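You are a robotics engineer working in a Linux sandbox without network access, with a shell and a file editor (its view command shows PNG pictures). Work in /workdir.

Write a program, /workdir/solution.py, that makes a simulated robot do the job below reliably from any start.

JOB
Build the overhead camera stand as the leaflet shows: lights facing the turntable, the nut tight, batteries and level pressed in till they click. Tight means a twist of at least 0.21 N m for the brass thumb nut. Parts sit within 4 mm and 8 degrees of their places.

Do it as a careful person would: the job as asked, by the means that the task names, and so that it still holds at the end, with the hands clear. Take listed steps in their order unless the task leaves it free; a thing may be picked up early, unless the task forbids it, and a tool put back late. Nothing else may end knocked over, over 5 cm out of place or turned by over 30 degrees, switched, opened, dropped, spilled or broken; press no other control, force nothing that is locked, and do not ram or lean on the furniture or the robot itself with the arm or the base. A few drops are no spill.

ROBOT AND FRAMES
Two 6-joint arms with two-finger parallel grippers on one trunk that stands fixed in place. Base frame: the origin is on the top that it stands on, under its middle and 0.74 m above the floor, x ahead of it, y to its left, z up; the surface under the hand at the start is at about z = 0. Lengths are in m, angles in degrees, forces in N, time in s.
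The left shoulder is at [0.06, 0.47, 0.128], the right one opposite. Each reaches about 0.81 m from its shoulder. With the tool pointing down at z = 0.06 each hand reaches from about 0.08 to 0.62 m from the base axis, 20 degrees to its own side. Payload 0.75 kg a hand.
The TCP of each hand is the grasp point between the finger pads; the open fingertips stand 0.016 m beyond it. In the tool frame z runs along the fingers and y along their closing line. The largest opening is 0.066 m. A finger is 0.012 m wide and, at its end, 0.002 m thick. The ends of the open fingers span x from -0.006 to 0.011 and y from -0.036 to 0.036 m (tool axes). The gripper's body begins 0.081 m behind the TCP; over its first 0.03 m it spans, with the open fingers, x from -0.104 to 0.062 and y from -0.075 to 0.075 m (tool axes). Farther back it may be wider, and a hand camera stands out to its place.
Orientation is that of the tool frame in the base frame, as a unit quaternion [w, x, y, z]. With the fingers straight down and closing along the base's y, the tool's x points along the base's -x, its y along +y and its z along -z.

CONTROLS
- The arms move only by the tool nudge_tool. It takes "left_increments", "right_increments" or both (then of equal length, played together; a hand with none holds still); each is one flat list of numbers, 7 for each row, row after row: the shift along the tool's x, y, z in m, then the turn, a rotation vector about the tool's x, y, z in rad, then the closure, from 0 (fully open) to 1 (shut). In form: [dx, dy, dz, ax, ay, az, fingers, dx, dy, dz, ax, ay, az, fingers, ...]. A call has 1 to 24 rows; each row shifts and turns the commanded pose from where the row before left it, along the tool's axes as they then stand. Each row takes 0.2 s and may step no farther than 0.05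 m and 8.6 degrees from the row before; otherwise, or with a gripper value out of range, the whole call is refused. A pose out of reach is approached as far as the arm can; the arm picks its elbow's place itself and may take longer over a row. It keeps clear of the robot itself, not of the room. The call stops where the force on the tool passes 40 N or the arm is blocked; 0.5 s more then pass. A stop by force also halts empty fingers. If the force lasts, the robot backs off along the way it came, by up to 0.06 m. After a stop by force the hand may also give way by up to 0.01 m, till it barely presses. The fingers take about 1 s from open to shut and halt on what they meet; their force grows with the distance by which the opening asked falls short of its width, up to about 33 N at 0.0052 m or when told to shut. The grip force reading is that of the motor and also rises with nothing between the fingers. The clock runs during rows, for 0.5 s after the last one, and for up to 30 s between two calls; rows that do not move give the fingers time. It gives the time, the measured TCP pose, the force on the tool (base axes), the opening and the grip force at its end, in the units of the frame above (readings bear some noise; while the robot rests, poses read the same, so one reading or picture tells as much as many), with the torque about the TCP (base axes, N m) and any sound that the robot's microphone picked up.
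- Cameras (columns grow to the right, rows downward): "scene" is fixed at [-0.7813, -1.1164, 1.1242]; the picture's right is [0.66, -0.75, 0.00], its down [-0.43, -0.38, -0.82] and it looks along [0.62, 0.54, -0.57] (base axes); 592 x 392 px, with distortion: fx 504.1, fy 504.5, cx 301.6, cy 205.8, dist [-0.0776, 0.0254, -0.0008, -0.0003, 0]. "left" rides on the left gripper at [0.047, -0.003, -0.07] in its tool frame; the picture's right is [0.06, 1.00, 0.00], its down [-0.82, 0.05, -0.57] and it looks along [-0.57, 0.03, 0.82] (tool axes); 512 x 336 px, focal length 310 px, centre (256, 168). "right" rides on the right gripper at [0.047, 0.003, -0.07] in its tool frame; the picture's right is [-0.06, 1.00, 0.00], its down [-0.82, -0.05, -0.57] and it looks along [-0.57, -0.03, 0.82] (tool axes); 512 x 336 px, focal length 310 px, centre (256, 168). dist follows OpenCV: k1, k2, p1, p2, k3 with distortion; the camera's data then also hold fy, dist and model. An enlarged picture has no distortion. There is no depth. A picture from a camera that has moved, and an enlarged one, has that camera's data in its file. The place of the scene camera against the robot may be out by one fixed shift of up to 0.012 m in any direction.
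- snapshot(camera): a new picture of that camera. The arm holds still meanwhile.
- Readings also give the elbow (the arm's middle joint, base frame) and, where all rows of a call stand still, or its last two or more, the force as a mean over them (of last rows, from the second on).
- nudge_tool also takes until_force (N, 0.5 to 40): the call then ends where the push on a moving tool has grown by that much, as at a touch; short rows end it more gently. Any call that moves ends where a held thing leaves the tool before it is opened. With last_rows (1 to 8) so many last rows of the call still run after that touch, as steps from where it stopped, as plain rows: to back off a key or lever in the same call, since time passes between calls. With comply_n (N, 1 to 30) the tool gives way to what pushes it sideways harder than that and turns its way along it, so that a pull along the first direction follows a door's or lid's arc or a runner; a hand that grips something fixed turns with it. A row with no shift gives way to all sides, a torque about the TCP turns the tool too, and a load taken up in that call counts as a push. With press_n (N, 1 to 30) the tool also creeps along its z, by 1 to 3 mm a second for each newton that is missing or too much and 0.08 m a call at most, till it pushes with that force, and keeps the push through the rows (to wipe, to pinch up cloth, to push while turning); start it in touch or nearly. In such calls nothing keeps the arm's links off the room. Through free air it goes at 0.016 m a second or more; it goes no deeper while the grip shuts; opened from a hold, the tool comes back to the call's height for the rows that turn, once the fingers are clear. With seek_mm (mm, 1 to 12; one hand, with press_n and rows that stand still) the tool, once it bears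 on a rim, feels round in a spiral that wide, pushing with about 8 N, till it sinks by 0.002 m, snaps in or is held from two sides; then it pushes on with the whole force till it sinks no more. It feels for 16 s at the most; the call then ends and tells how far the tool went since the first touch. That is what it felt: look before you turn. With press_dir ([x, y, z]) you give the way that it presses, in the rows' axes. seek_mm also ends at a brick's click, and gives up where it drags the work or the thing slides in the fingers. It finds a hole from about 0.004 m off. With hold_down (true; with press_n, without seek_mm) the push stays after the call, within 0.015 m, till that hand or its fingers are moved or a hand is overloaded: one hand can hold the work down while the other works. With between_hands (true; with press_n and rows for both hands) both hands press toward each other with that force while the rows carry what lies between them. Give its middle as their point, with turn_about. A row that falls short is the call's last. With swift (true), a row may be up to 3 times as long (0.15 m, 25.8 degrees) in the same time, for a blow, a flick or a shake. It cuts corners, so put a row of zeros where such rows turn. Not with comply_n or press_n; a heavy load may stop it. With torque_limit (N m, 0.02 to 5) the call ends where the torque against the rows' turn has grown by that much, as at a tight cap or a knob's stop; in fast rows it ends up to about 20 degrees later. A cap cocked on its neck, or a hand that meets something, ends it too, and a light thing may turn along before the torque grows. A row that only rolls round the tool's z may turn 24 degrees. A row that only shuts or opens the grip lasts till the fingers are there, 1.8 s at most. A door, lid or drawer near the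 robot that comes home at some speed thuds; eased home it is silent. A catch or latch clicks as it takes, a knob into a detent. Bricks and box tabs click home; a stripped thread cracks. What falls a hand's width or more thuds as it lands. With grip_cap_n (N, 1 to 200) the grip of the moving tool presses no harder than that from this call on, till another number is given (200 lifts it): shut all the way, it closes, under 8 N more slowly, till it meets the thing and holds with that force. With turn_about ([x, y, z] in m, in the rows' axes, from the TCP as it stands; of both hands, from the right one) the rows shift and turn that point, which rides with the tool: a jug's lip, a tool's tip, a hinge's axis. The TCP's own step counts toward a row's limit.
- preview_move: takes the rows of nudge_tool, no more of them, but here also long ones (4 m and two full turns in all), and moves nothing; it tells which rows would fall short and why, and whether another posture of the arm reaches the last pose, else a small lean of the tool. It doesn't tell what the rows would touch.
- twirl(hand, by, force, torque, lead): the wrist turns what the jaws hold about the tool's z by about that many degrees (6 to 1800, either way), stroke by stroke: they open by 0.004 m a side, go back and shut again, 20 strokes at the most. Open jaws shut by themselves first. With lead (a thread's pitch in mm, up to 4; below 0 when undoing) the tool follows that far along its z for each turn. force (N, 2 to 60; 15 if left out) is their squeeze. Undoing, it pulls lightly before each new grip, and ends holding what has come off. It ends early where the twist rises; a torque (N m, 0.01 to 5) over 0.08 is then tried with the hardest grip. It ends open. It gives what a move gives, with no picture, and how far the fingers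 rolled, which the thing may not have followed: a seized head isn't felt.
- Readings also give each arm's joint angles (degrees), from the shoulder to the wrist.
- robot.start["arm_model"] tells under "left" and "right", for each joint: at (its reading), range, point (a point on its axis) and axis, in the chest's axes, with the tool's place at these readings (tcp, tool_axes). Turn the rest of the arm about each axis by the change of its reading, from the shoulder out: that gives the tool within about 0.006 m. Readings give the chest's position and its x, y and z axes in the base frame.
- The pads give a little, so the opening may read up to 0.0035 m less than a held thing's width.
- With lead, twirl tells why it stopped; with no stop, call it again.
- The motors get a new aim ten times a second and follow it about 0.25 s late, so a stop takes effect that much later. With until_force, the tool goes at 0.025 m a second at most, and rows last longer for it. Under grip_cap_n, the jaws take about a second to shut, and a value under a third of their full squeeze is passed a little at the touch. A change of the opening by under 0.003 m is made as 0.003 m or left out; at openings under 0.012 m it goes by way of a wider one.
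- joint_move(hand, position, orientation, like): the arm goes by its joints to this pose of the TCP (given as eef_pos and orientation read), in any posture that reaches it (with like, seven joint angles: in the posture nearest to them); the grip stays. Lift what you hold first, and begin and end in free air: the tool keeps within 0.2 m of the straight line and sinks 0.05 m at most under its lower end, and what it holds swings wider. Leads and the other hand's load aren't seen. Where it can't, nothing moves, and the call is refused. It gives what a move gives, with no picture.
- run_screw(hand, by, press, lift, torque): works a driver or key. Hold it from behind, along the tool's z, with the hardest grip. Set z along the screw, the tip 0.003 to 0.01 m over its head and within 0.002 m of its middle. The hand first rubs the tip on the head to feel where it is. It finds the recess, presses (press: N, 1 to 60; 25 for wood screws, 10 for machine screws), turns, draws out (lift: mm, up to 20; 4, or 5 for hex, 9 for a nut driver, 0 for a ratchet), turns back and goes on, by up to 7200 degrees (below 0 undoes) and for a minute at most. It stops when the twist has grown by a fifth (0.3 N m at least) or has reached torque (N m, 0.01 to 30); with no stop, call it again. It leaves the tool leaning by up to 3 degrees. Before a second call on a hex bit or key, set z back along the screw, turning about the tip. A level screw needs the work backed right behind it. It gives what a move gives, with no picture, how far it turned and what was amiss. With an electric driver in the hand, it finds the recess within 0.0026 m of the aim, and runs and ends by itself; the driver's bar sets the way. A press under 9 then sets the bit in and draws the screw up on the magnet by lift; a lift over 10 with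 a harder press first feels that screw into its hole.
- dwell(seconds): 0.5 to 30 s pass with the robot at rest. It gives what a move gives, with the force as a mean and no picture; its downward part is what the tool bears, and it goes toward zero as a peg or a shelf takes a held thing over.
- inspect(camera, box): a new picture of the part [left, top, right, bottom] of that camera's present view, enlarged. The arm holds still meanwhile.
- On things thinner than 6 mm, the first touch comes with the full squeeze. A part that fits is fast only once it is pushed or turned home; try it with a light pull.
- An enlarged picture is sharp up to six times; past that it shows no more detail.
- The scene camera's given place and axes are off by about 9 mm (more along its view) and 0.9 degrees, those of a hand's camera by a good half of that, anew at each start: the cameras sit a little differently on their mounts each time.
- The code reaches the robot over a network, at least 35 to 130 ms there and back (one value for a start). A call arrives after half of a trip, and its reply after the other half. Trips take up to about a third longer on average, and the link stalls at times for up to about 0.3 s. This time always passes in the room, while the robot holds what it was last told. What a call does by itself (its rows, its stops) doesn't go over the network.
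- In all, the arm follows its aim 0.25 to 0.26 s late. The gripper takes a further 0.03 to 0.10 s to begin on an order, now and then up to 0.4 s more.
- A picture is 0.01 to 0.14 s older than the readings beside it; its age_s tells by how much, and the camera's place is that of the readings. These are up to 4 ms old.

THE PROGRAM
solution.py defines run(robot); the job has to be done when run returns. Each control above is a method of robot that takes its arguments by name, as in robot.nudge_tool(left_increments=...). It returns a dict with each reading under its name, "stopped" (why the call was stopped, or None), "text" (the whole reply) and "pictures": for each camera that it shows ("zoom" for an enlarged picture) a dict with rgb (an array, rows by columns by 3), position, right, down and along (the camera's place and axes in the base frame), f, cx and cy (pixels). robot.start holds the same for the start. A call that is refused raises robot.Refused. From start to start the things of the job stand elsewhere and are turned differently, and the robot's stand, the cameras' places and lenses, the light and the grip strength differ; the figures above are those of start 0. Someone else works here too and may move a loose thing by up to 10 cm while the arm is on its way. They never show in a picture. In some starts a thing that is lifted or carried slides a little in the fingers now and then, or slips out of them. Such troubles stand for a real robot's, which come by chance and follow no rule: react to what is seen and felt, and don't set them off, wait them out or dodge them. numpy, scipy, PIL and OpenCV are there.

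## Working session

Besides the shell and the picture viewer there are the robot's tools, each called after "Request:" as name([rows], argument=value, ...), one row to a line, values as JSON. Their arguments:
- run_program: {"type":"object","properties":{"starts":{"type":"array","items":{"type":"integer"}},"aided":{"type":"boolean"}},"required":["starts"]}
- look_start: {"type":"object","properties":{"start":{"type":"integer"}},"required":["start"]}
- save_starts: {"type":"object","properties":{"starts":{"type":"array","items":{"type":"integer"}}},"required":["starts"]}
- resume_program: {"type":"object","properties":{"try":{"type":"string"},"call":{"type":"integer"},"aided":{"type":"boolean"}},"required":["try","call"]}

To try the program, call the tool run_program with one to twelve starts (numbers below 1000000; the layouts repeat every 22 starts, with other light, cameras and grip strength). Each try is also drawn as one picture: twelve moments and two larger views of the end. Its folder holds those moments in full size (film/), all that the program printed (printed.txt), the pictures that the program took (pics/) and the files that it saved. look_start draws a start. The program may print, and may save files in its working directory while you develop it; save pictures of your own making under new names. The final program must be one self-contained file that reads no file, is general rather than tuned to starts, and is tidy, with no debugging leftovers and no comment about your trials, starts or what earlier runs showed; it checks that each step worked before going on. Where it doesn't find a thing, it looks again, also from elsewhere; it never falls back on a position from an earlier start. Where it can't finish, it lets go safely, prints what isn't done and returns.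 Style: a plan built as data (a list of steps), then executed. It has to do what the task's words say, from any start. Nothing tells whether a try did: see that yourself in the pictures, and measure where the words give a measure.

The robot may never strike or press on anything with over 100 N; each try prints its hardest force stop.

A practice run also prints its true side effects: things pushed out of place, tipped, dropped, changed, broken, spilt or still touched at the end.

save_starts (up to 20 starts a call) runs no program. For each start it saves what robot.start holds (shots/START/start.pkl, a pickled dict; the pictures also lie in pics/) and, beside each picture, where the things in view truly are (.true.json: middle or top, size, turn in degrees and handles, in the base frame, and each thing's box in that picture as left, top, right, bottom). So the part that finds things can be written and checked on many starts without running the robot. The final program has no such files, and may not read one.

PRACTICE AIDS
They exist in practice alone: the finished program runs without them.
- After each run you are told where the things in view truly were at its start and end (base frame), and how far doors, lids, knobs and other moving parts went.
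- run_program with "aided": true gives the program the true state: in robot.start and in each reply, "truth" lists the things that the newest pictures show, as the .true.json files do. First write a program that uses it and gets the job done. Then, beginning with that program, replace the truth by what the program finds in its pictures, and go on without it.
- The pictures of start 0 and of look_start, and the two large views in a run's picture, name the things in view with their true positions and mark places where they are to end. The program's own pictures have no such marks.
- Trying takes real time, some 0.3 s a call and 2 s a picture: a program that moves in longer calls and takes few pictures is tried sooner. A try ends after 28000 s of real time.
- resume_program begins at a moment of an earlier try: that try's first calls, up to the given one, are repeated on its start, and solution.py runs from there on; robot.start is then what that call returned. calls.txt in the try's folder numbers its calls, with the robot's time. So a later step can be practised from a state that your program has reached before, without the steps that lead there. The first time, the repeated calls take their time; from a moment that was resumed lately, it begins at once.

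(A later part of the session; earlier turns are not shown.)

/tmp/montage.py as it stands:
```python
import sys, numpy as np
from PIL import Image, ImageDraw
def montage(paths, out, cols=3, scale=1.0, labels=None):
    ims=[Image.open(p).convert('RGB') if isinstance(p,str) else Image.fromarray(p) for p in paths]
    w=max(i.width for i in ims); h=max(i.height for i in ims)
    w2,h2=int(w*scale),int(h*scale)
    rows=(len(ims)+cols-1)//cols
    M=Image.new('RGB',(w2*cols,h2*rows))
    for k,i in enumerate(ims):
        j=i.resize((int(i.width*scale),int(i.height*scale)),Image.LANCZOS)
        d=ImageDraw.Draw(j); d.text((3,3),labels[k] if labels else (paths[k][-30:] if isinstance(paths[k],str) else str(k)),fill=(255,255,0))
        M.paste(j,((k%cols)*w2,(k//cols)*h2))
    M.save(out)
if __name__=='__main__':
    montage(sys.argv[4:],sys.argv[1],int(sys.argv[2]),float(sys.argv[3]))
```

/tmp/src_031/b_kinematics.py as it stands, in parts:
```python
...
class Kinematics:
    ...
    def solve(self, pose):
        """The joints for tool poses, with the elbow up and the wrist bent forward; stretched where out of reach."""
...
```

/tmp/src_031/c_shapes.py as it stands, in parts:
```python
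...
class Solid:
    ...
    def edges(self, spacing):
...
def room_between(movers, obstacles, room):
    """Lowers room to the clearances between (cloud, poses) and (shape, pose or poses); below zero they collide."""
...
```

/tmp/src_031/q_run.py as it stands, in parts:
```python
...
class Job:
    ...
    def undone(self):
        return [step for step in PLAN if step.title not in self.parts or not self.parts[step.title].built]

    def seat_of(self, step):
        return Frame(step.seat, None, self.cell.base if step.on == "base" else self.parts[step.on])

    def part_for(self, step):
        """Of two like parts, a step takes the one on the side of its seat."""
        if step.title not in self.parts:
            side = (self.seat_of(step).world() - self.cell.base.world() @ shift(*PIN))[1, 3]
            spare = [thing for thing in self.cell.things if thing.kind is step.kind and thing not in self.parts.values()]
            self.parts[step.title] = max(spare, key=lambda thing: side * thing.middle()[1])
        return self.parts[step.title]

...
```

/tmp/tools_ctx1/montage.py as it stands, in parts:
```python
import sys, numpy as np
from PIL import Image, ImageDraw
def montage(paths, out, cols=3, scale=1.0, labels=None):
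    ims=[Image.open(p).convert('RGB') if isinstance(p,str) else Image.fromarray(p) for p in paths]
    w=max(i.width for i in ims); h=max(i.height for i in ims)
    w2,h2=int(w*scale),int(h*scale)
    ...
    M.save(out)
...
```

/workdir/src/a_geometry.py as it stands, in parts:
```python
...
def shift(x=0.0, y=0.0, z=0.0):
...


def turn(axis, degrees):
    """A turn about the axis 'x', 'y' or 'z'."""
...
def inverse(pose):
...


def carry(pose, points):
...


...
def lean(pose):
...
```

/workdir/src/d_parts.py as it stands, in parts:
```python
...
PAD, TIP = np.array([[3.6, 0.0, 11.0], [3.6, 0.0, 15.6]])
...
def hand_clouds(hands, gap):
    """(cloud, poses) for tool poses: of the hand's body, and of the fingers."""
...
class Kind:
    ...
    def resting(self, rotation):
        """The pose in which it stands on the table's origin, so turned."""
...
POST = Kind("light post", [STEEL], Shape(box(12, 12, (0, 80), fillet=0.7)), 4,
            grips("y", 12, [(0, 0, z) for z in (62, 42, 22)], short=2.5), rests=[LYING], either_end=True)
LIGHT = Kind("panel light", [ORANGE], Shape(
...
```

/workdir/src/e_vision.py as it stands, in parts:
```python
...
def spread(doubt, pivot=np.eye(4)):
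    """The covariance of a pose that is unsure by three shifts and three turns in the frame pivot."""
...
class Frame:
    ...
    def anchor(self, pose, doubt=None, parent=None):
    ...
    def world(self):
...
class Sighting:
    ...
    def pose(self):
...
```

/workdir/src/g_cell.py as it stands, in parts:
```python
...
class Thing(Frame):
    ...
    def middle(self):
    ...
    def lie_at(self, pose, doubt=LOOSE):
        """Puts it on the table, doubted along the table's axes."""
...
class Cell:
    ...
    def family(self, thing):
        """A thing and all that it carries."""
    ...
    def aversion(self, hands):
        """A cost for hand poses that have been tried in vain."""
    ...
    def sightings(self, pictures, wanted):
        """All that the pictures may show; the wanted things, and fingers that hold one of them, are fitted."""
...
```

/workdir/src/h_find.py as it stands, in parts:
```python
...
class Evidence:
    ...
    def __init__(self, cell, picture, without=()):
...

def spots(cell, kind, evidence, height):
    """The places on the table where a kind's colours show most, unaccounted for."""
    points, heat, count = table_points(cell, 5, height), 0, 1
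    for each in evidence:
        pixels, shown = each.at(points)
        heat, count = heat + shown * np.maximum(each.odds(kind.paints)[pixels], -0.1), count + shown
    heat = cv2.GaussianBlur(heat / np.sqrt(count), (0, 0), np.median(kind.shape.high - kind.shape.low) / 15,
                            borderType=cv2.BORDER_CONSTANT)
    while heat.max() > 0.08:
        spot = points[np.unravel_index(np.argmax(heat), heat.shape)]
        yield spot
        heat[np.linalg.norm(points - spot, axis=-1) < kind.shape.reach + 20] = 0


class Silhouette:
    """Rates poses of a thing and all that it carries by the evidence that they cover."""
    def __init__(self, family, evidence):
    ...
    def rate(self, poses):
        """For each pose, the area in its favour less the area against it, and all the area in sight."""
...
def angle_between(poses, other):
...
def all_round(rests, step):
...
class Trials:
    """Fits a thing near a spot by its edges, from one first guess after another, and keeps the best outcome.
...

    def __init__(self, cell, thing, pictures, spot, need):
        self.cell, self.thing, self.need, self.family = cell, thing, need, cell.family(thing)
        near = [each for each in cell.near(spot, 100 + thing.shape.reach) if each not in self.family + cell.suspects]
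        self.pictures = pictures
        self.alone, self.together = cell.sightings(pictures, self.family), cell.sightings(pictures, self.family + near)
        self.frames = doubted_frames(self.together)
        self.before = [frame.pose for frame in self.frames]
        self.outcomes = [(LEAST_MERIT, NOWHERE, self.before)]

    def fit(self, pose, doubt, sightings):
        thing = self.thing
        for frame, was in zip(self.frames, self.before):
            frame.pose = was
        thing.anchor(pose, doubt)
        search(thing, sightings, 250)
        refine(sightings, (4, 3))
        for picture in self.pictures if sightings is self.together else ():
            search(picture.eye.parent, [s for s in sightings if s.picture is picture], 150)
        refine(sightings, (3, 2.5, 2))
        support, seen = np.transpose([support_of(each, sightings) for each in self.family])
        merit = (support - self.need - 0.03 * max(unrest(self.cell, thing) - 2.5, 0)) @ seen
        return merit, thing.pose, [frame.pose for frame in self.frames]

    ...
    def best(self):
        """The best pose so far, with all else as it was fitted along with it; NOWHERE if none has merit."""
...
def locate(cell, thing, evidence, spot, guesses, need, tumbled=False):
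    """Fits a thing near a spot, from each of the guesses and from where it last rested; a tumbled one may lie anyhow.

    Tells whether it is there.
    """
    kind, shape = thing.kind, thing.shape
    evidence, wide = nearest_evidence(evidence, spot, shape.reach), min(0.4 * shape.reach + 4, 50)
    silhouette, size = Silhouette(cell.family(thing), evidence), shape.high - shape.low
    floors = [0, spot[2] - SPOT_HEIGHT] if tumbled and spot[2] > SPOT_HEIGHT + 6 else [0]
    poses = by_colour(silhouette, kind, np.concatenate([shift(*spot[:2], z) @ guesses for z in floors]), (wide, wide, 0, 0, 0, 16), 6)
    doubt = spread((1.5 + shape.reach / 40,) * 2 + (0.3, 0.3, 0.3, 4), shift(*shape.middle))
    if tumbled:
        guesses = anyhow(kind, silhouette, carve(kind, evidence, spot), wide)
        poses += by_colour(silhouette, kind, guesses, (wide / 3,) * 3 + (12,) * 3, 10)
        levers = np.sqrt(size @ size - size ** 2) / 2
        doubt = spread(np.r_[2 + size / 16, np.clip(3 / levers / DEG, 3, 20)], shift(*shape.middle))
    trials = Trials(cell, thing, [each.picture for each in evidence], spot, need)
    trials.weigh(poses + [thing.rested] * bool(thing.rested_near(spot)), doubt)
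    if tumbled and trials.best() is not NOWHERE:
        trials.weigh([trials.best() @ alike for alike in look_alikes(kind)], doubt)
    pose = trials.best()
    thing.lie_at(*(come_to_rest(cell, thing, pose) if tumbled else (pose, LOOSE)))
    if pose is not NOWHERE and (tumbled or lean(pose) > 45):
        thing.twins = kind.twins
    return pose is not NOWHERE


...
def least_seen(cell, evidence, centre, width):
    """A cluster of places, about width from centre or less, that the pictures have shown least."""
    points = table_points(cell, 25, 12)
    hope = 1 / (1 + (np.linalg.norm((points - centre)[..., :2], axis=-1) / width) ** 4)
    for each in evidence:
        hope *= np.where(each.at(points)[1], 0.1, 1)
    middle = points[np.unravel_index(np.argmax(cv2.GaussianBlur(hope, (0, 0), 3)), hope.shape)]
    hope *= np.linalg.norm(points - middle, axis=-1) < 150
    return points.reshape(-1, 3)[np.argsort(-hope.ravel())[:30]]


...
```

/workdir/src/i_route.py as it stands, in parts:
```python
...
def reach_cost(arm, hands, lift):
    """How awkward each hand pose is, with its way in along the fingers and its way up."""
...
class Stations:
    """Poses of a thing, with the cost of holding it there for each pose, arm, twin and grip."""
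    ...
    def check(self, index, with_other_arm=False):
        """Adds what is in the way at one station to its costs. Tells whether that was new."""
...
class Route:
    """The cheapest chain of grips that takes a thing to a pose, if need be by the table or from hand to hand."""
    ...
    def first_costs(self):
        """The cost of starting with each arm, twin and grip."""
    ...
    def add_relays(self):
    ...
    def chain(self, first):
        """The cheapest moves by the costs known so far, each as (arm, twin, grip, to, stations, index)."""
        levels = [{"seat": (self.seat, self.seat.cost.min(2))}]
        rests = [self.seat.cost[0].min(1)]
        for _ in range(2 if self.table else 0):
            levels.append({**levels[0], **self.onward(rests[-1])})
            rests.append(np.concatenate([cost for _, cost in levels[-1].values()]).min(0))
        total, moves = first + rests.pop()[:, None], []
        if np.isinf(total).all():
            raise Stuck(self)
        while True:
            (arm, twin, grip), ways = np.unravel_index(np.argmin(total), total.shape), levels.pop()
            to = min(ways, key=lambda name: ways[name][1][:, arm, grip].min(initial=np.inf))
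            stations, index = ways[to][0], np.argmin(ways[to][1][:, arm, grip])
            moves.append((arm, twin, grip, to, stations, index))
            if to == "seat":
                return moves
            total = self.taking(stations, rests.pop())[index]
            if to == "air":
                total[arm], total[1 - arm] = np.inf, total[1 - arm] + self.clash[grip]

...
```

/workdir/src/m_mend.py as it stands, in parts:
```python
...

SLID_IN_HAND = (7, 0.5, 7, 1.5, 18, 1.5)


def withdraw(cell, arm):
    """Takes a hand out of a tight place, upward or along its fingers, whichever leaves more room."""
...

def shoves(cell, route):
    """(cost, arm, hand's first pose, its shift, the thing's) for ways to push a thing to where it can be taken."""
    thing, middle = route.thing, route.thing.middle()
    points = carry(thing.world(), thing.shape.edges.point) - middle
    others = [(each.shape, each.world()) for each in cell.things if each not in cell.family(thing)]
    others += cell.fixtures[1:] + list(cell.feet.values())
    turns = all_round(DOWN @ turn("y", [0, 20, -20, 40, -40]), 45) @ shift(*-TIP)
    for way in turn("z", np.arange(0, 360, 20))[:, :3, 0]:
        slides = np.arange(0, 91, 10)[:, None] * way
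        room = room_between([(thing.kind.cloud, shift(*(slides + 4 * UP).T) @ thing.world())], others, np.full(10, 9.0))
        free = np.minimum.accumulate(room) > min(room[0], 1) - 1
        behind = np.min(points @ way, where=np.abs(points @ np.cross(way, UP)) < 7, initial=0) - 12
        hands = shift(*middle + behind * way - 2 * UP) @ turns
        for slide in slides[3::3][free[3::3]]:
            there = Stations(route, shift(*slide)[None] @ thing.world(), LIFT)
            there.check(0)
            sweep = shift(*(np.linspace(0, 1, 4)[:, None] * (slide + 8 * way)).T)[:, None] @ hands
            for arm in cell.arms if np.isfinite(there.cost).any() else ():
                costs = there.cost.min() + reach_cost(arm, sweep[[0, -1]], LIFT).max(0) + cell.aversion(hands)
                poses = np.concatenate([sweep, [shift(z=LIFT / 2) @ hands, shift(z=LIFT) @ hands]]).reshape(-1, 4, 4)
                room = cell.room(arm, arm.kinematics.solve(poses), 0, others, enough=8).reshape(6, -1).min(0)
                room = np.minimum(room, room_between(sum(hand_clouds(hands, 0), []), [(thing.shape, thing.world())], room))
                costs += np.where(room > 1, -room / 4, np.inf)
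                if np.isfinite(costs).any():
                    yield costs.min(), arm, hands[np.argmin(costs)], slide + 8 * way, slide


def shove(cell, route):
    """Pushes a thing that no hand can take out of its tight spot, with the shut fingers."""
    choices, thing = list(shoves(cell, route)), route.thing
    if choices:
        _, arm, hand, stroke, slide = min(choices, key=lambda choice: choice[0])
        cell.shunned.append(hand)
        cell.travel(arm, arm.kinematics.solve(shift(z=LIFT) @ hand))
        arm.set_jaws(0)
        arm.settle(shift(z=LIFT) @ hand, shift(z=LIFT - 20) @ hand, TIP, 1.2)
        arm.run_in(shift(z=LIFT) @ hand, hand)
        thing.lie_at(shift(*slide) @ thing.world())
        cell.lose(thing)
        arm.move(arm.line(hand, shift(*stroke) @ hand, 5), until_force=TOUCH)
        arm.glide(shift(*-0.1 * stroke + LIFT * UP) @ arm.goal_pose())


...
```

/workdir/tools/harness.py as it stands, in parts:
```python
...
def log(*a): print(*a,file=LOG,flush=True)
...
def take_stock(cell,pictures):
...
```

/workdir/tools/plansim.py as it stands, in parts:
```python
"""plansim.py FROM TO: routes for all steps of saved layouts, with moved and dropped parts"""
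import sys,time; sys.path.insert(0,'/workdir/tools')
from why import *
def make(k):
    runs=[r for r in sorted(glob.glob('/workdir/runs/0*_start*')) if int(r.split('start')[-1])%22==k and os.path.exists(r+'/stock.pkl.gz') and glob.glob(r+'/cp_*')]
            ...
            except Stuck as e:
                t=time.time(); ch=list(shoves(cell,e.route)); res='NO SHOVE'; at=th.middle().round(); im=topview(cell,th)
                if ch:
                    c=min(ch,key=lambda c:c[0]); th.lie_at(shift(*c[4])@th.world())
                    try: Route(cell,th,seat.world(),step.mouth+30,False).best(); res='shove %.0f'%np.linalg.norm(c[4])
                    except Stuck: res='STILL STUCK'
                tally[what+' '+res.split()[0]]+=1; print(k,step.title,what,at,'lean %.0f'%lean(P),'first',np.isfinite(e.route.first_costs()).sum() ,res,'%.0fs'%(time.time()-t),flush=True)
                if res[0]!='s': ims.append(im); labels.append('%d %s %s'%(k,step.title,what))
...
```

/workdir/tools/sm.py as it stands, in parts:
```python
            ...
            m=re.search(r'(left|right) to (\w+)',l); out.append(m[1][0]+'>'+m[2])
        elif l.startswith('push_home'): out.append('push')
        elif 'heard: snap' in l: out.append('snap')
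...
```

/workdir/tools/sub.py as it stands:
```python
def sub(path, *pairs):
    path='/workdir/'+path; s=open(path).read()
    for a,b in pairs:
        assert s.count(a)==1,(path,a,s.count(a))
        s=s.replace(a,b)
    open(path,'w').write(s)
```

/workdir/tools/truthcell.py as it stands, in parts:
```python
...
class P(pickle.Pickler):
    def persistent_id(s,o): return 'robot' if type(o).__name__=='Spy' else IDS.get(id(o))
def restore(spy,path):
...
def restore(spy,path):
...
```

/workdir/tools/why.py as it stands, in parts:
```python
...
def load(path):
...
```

View /workdir/pics/m.png

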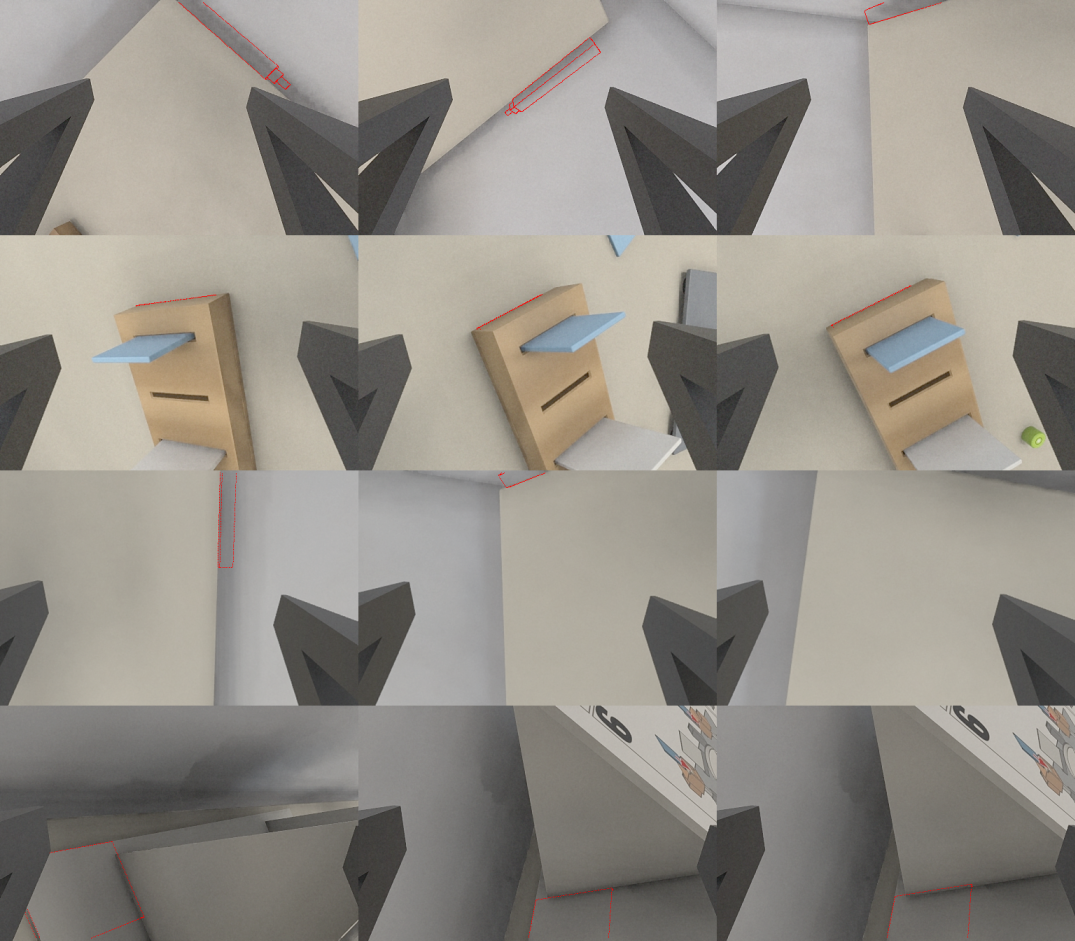

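```bash
cd /workdir; export OMP_NUM_THREADS=1; cat > /tmp/e.py <<'E'
import sys; sys.path.insert(0,'/workdir/tools')
from sub import sub
sub('src/h_find.py',
('''def spots(cell''','''def in_the_open(cell, points):
    """Which points lie well within the table's edges, and not behind the leaflet."""
    inside = np.all(np.abs(points[..., :2] - np.mean(np.reshape(cell.table, (2, 2)), 1)) < np.diff(cell.table)[::2] / 2 - 20, -1)
    for thing in cell.things:
        if thing.kind is LEAFLET and thing.middle()[2] > 0:
            x, y, _ = np.moveaxis(carry(inverse(thing.world()), points), -1, 0)
            inside &= (np.abs(x) > 230) | (y < 10)
    return inside


def spots(cell'''),
('''    heat = cv2.GaussianBlur(heat / np.sqrt(count), (0, 0), np.median(kind.shape.high - kind.shape.low) / 15,
                            borderType=cv2.BORDER_CONSTANT)
''','''    heat = cv2.GaussianBlur(heat / np.sqrt(count) * in_the_open(cell, points), (0, 0),
                            np.median(kind.shape.high - kind.shape.low) / 15, borderType=cv2.BORDER_CONSTANT)
'''),
('''    def __init__(self, cell, thing, pictures, spot, need):
        self.cell, self.thing, self.need, self.family = cell, thing, need, cell.family(thing)
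''','''    def __init__(self, cell, thing, evidence, spot, need):
        self.cell, self.thing, self.need, self.family = cell, thing, need, cell.family(thing)
        self.silhouette, self.pictures = Silhouette(self.family, evidence), [each.picture for each in evidence]
'''),
('''        self.pictures = pictures
        self.alone, self.together = cell.sightings(pictures, self.family), cell.sightings(pictures, self.family + near)
''','''        self.alone, self.together = (cell.sightings(self.pictures, self.family + more) for more in ([], near))
'''),
('''        return merit, thing.pose, [frame''','''        likely = self.silhouette.rate(thing.pose[None])[0] > 0 and (thing.kind is LEAFLET or in_the_open(self.cell, thing.middle()))
        return merit if likely else -np.inf, thing.pose, [frame'''),
('''    silhouette, size = Silhouette(cell.family(thing), evidence), shape.high - shape.low
''','''    trials = Trials(cell, thing, evidence, spot, need)
    silhouette, size = trials.silhouette, shape.high - shape.low
'''),
('''    trials = Trials(cell, thing, [each.picture for each in evidence], spot, need)
''',''),
("hope = 1 / (1 +","hope = in_the_open(cell, points) / (1 +"))
E
python3 /tmp/e.py; pkill -f locbench; cat > /tmp/t.py <<'E'
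import sys; sys.path.insert(0,'/workdir/tools')
from plansim import *
job=make(4); cell=job.cell
for step in PLAN[:1]:
    th=job.part_for(step); th.anchor(step.seat,spread(SEATED),job.seat_of(step).parent); th.built=True
step=PLAN[1]; th=job.part_for(step); th.twins=th.kind.twins
for yaw in range(0,180,20):
  th.lie_at(shift(262,-204)@turn('z',yaw)@th.kind.resting(LYING)); r=Route(cell,th,job.seat_of(step).world(),44,False); first=r.first_costs(); r.add_relays()
  try: m=r.chain(first); a=[(x[0],x[2],x[3]) for x in m]
  except Stuck: a=None
  try: m=r.best(); b=m.to
  except Stuck: b=None
  print(yaw,np.isfinite(first).sum((1,2)),np.isfinite(r.seat.cost[0]).sum((1,2)),a,b,len(r.air.checked),len(r.cleared))
g=np.nonzero(np.isfinite(first))[2]; print(sorted(set(g)),[np.isfinite(r.clash[k]).sum() for k in sorted(set(g))])
E
python3 /tmp/t.py
```

```text
0 [0 0] [120   0] None None 0 0
20 [0 4] [120   0] [(np.int64(1), np.int64(196), 'air'), (np.int64(0), np.int64(17), 'seat')] air 1 1
40 [ 0 10] [120   0] [(np.int64(1), np.int64(176), 'air'), (np.int64(0), np.int64(17), 'seat')] air 1 1
60 [ 0 12] [120   0] [(np.int64(1), np.int64(176), 'air'), (np.int64(0), np.int64(17), 'seat')] air 1 1
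80 [0 0] [120   0] None None 0 0
100 [0 0] [120   0] None None 0 0
120 [0 0] [120   0] None None 0 0
140 [0 0] [120   0] None None 0 0
160 [0 0] [120   0] None None 0 0
[] []
```

View /workdir/pics/stuck0.png

```text
The path /workdir/pics/stuck0.png does not exist. Please provide a valid path.
```

```bash
cd /workdir; export OMP_NUM_THREADS=1; python3 - <<'E'
import sys; sys.path.insert(0,'/workdir/tools')
from sub import sub
sub('tools/plansim.py',("t=time.time(); ch=","t=time.time(); nf=np.isfinite(e.route.first_costs()).sum(); job.cell.robot=None; truthcell.P(open('/tmp/stuck_%d_%s.pkl'%(k,step.title.replace(' ','_')),'wb')).dump(job); ch="),("np.isfinite(e.route.first_costs()).sum() ,","nf,"),("from why import *","from why import *\nimport truthcell"))
sub('tools/truthcell.py',("type(o).__name__=='Spy'","type(o).__name__ in('Spy','FakeRobot')"))
E
(timeout 570 python3 tools/plansim.py 0 4 > /tmp/s0.txt & timeout 570 python3 tools/plansim.py 4 8 > /tmp/s1.txt; wait); cat /tmp/s[01].txt | grep -v "shove [0-9]* "; python3 tools/montage.py pics/m.png 1 0.8 pics/stuck0.png pics/stuck4.png
```

```text
0 right post drop [204. 438.   6.] lean 90 first 0 NO SHOVE 1s
1 left post drop [401. 249.   6.] lean 90 first 0 NO SHOVE 3s
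1 left light drop [200. 296.  25.] lean 180 first 3 STILL STUCK 4s
1 nut drop [ 560. -204.    8.] lean 0 first 0 NO SHOVE 1s
2 white card drop [ 414. -363.    2.] lean 90 first 0 NO SHOVE 2s
3 left light drop [628. 251.  25.] lean 180 first 0 STILL STUCK 3s
Counter({'drop': 128, 'own': 64, 'moved': 36, 'drop shove': 5, 'drop NO': 4, 'drop STILL': 2})
4 right post drop [201. 572.   6.] lean 90 first 0 NO SHOVE 1s
6 right post drop [319. 465.   6.] lean 90 first 0 NO SHOVE 4s
Counter({'drop': 128, 'own': 64, 'moved': 36, 'drop shove': 6, 'drop NO': 2, 'moved shove': 1})
```

View /workdir/pics/m.png

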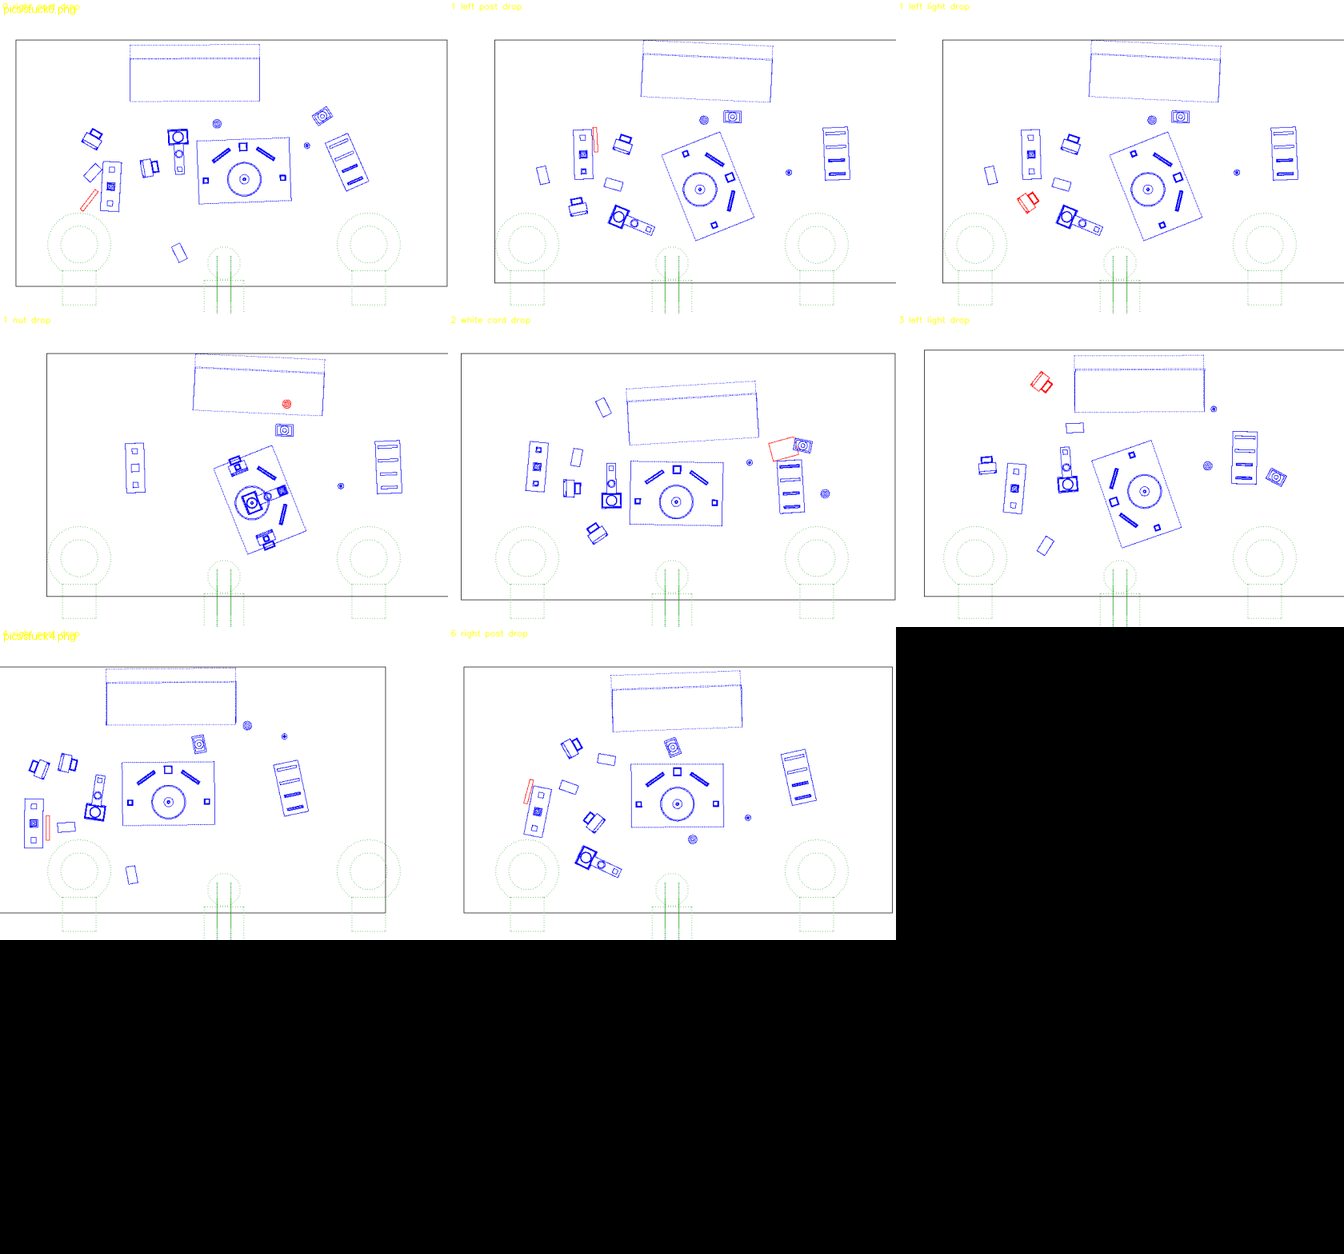

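```bash
cd /workdir; export OMP_NUM_THREADS=1; cat > /tmp/e.py <<'E'
import sys; sys.path.insert(0,'/workdir/tools')
from sub import sub
sub('src/d_parts.py',("for z in (62, 42, 22)]","for z in (62, 42, 22, 8)]"))
sub('src/i_route.py',("range(2 if self.table else 0)","range(3 if self.table else 0)"))
s=open('src/m_mend.py').read(); a=s.index('def shoves('); b=s.index('def shove(')
s=s[:a]+'''def pushers(cell, thing, others, way, length):
    """(cost, arm, hand's first pose) for the best way of each arm to push a thing that far with its shut fingers."""
    points = carry(thing.world(), thing.shape.edges.point) - thing.middle()
    behind = np.min(points @ way, where=np.abs(points @ np.cross(way, UP)) < 7, initial=0) - RUN_UP
    hands = shift(*thing.middle() + behind * way - 2 * UP) @ PUSHING
    hands = hands[room_between(sum(hand_clouds(hands, 0), []), [(thing.shape, thing.world())], np.full(len(hands), 3.0)) > 1]
    stroke = np.linspace(0, length + RUN_UP, 4)[:, None] * way
    course = shift(*np.vstack([stroke, [LIFT / 2 * UP, LIFT * UP, stroke[-1] + LIFT * UP]]).T)[:, None] @ hands
    for arm in cell.arms:
        costs = reach_cost(arm, course[[0, 3]], LIFT).max(0) + cell.aversion(hands)
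        for poses in course:
            fine = np.isfinite(costs)
            room = cell.room(arm, arm.kinematics.solve(poses[fine]), 0, others, enough=8)
            costs[fine] += np.where(room > 0.5, (8 - room) / 16, np.inf)
        if np.isfinite(costs).any():
            yield costs.min(), arm, hands[np.argmin(costs)]


def shoves(cell, route):
    """(cost, arm, hand's first pose, way, length) for pushes that bring a thing to where a hand can take it."""
    thing, lengths = route.thing, np.arange(0, 121, 10)
    others = [(each.shape, each.world()) for each in cell.things if each not in cell.family(thing)]
    others += cell.fixtures[1:] + list(cell.feet.values())
    longest = thing.world()[:2, np.argmax(thing.shape.high - thing.shape.low)]
    for way in turn("z", np.arctan2(*longest[::-1]) / DEG + np.arange(0, 360, 15))[:, :3, 0]:
        poses = shift(*(lengths[:, None] * way).T) @ thing.world()
        room = room_between([(thing.kind.cloud, shift(z=4) @ poses)], others, np.full(len(poses), 9.0))
        free = (np.minimum.accumulate(room) > min(room[0], 0) - 3) & in_the_open(cell, carry(poses, thing.shape.middle))
        for length, pose in zip(lengths[3::3][free[3::3]], poses[3::3][free[3::3]]):
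            there = Stations(route, pose[None], LIFT)
            there.check(0)
            ease = min(np.isfinite(there.cost).sum() / len(thing.twins), 8)
            for cost, arm, hand in pushers(cell, thing, others, way, length) if ease else ():
                yield cost + there.cost.min() - ease / 4 + length / 100, arm, hand, way, length


'''+s[b:]
open('src/m_mend.py','w').write(s)
sub('src/m_mend.py',("SLID_IN_HAND = (7, 0.5, 7, 1.5, 18, 1.5)\n","""SLID_IN_HAND = (7, 0.5, 7, 1.5, 18, 1.5)
RUN_UP = 12.0
PUSHING = all_round(DOWN @ np.array([*turn("y", [0, 20, -20, 40, -40, 55, -55]), *turn("x", [22, -22])]), 30) @ shift(*-TIP)
"""),
("_, arm, hand, stroke, slide =","_, arm, hand, way, length ="),("shift(*slide) @ thing.world()","shift(*length * way) @ thing.world()"),
("shift(*stroke) @ hand","shift(*(length + RUN_UP - 3) * way) @ hand"),("shift(*-0.1 * stroke + LIFT * UP)","shift(*LIFT * UP - 6 * way)"))
sub('tools/plansim.py',("shift(*c[4])@","shift(*c[4]*c[3])@"))
E
python3 /tmp/e.py; cat > /tmp/t.py <<'E'
import sys; sys.path.insert(0,'/workdir/tools')
from why import *
for path in sys.argv[1:]:
    job=load(path); cell=job.cell; cands=[s for s in job.undone() if s.title in job.parts]; step=cands[-1]; th=job.part_for(step); seat=job.seat_of(step); cell.shunned=[]; t=time.time()
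    try: res='direct '+Route(cell,th,seat.world(),step.mouth+30,False).best().to
    except Stuck as e:
        ch=list(shoves(cell,e.route)); res='NO SHOVE'
        if ch:
            c=min(ch,key=lambda c:c[0]); th.lie_at(shift(*c[4]*c[3])@th.world())
            try: Route(cell,th,seat.world(),step.mouth+30,False).best(); res='shove %.0f of %d tilt %.0f'%(c[4],len(ch),180-lean(c[2]))
            except Stuck: res='STILL STUCK'
    print(path[-28:],step.title,res,'%.0fs'%(time.time()-t),flush=True)
E
cp /tmp/t.py tools/stuck.py; (python3 tools/stuck.py /tmp/stuck_[0-2]*.pkl runs/031_start46/cp_mend_392.pkl runs/031_start47/cp_mend_983.pkl runs/031_start48/cp_mend_600.pkl > /tmp/s0.txt & python3 tools/stuck.py /tmp/stuck_[3-9]*.pkl runs/031_start49/cp_mend_248.pkl runs/031_start49/cp_mend_455.pkl > /tmp/s1.txt; wait); cat /tmp/s[01].txt
```

```text
/tmp/stuck_0_right_post.pkl right post shove 90 of 8 tilt 22 6s
/tmp/stuck_1_left_light.pkl left light direct air 1s
/tmp/stuck_1_left_post.pkl left post NO SHOVE 4s
/tmp/stuck_1_nut.pkl nut NO SHOVE 2s
p/stuck_1_right_diffuser.pkl right diffuser shove 90 of 28 tilt 20 3s
/tmp/stuck_2_level.pkl level shove 60 of 53 tilt 20 8s
/tmp/stuck_2_white_card.pkl white card NO SHOVE 2s
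/031_start46/cp_mend_392.pkl left diffuser shove 30 of 7 tilt 0 2s
/031_start47/cp_mend_983.pkl level direct air 1s
/031_start48/cp_mend_600.pkl left battery direct table 4s
mp/stuck_3_left_diffuser.pkl left diffuser shove 60 of 22 tilt 0 4s
/tmp/stuck_3_left_light.pkl left light shove 60 of 10 tilt 22 5s
p/stuck_3_right_diffuser.pkl right diffuser shove 30 of 61 tilt 20 6s
/tmp/stuck_4_black_card.pkl black card shove 30 of 40 tilt 0 5s
/tmp/stuck_4_level.pkl level shove 120 of 66 tilt 20 7s
/tmp/stuck_4_right_post.pkl right post NO SHOVE 3s
/tmp/stuck_4_white_card.pkl white card shove 60 of 34 tilt 20 4s
/tmp/stuck_5_black_card.pkl black card shove 30 of 20 tilt 20 4s
/tmp/stuck_5_right_light.pkl right light shove 120 of 49 tilt 20 4s
/tmp/stuck_6_nut.pkl nut shove 30 of 37 tilt 22 13s
/tmp/stuck_6_right_post.pkl right post direct seat 2s
/tmp/stuck_7_left_post.pkl left post direct seat 1s
/031_start49/cp_mend_248.pkl black card shove 60 of 21 tilt 0 10s
/031_start49/cp_mend_455.pkl arm shove 30 of 1 tilt 22 3s
```

```bash
cd /workdir; export OMP_NUM_THREADS=1; python3 - <<'E'
import sys; sys.path.insert(0,'/workdir/tools')
from sub import sub
sub('src/m_mend.py',('''            ease = min(np.isfinite(there.cost).sum() / len(thing.twins), 8)
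            for cost, arm, hand in pushers(cell, thing, others, way, length) if ease else ():
                yield cost + there.cost.min() - ease / 4 + length / 100, arm, hand, way, length
''','''            left = min(there.cost.min(), 12) - min(np.isfinite(there.cost).sum() / len(thing.twins), 8) / 4
            for cost, arm, hand in pushers(cell, thing, others, way, length):
                yield cost + left + abs(length - 60) / 100, arm, hand, way, length
'''),("for pushes that bring a thing to where a hand can take it.","for the pushes that are open; they cost less where a hand can take the thing afterwards."))
open('tools/harness.py','a').write('''
_shove=core.shove
def shove(cell,route):
    th=route.thing; a=th.middle(); n=cell.robot.n; _shove(cell,route); log('  SHOVE',th.name,a.round(),'->',np.round(cell.lost.get(th,a)),'calls',n,cell.robot.n)
core.shove=shove
_retrace=core.retrace
def retrace(cell,th): log('  retrace',th.name); _retrace(cell,th)
core.retrace=retrace
''')
sub('tools/sm.py',("        elif l.startswith('push_home')","        elif l.startswith('SHOVE'): out.append('SHOVE')\n        elif l.startswith('retrace'): out.append('re:'+l.split()[-1])\n        elif l.startswith('push_home')"))
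E
cat > tools/stockbench.py <<'E'
import sys,time; sys.path.insert(0,'/workdir/tools')
import core
from why import *
for run in sys.argv[1:]:
    cell,pics=restore(None,run+'/stock.pkl.gz'); ref=load(min(glob.glob(run+'/cp_*'),key=lambda p:int(p.split('_')[-1][:-4]))).cell; out=[]; t=time.time()
    core.find=lambda cell,th,*a: out.append('UNSEEN '+th.name)
    core.take_stock(cell,pics); worst=0
    for th in cell.things:
        if th.middle()[2]<-100: continue
        o=min((u for u in ref.things if u.kind is th.kind),key=lambda u:np.linalg.norm(u.middle()-th.middle())); d=np.linalg.norm(o.middle()-th.middle()); a=angle_between(th.world()@th.kind.twins,o.world()).min()
        if d>4 or a>5 and len(th.kind.twins)<12: out.append('%s %.0f/%.0f'%(th.name,d,a))
    print(run,'%.0fs'%(time.time()-t),out,flush=True)
E
(timeout 575 python3 tools/stockbench.py runs/031_start4* > /tmp/s0.txt 2>&1 & timeout 575 python3 tools/stockbench.py runs/031_start5* runs/029_start{32,28} > /tmp/s1.txt 2>&1; wait); cat /tmp/s[01].txt
```

```text
runs/031_start44 50s []
runs/031_start45 50s ['light battery 1/5']
runs/031_start46 52s ['light battery 5/2']
runs/031_start47 44s ['UNSEEN bubble level']
runs/031_start48 32s ['light battery 2/6']
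runs/031_start49 44s ['UNSEEN bubble level']
runs/031_start50 45s ['leaflet 8/2']
runs/031_start51 37s []
runs/031_start52 44s []
runs/031_start53 48s []
Traceback (most recent call last):
  File "/workdir/tools/stockbench.py", line 5, in <module>
    cell,pics=restore(None,run+'/stock.pkl.gz'); ref=load(min(glob.glob(run+'/cp_*'),key=lambda p:int(p.split('_')[-1][:-4]))).cell; out=[]; t=time.time()
              ~~~~~~~^^^^^^^^^^^^^^^^^^^^^^^^^^
  File "/workdir/tools/truthcell.py", line 55, in restore
    o=_restore(spy,path); c=o[0] if isinstance(o,tuple) else o; c=getattr(c,'cell',c)
  File "/workdir/tools/truthcell.py", line 51, in restore
    return U((gzip.open if path.endswith('.gz') else open)(path,'rb')).load()
             ~~~~~~~~~~~~~~~~~~~~~~~~~~~~~~~~~~~~~~~~~~~~~^^^^^^^^^^^
FileNotFoundError: [Errno 2] No such file or directory: 'runs/029_start32/stock.pkl.gz'
```

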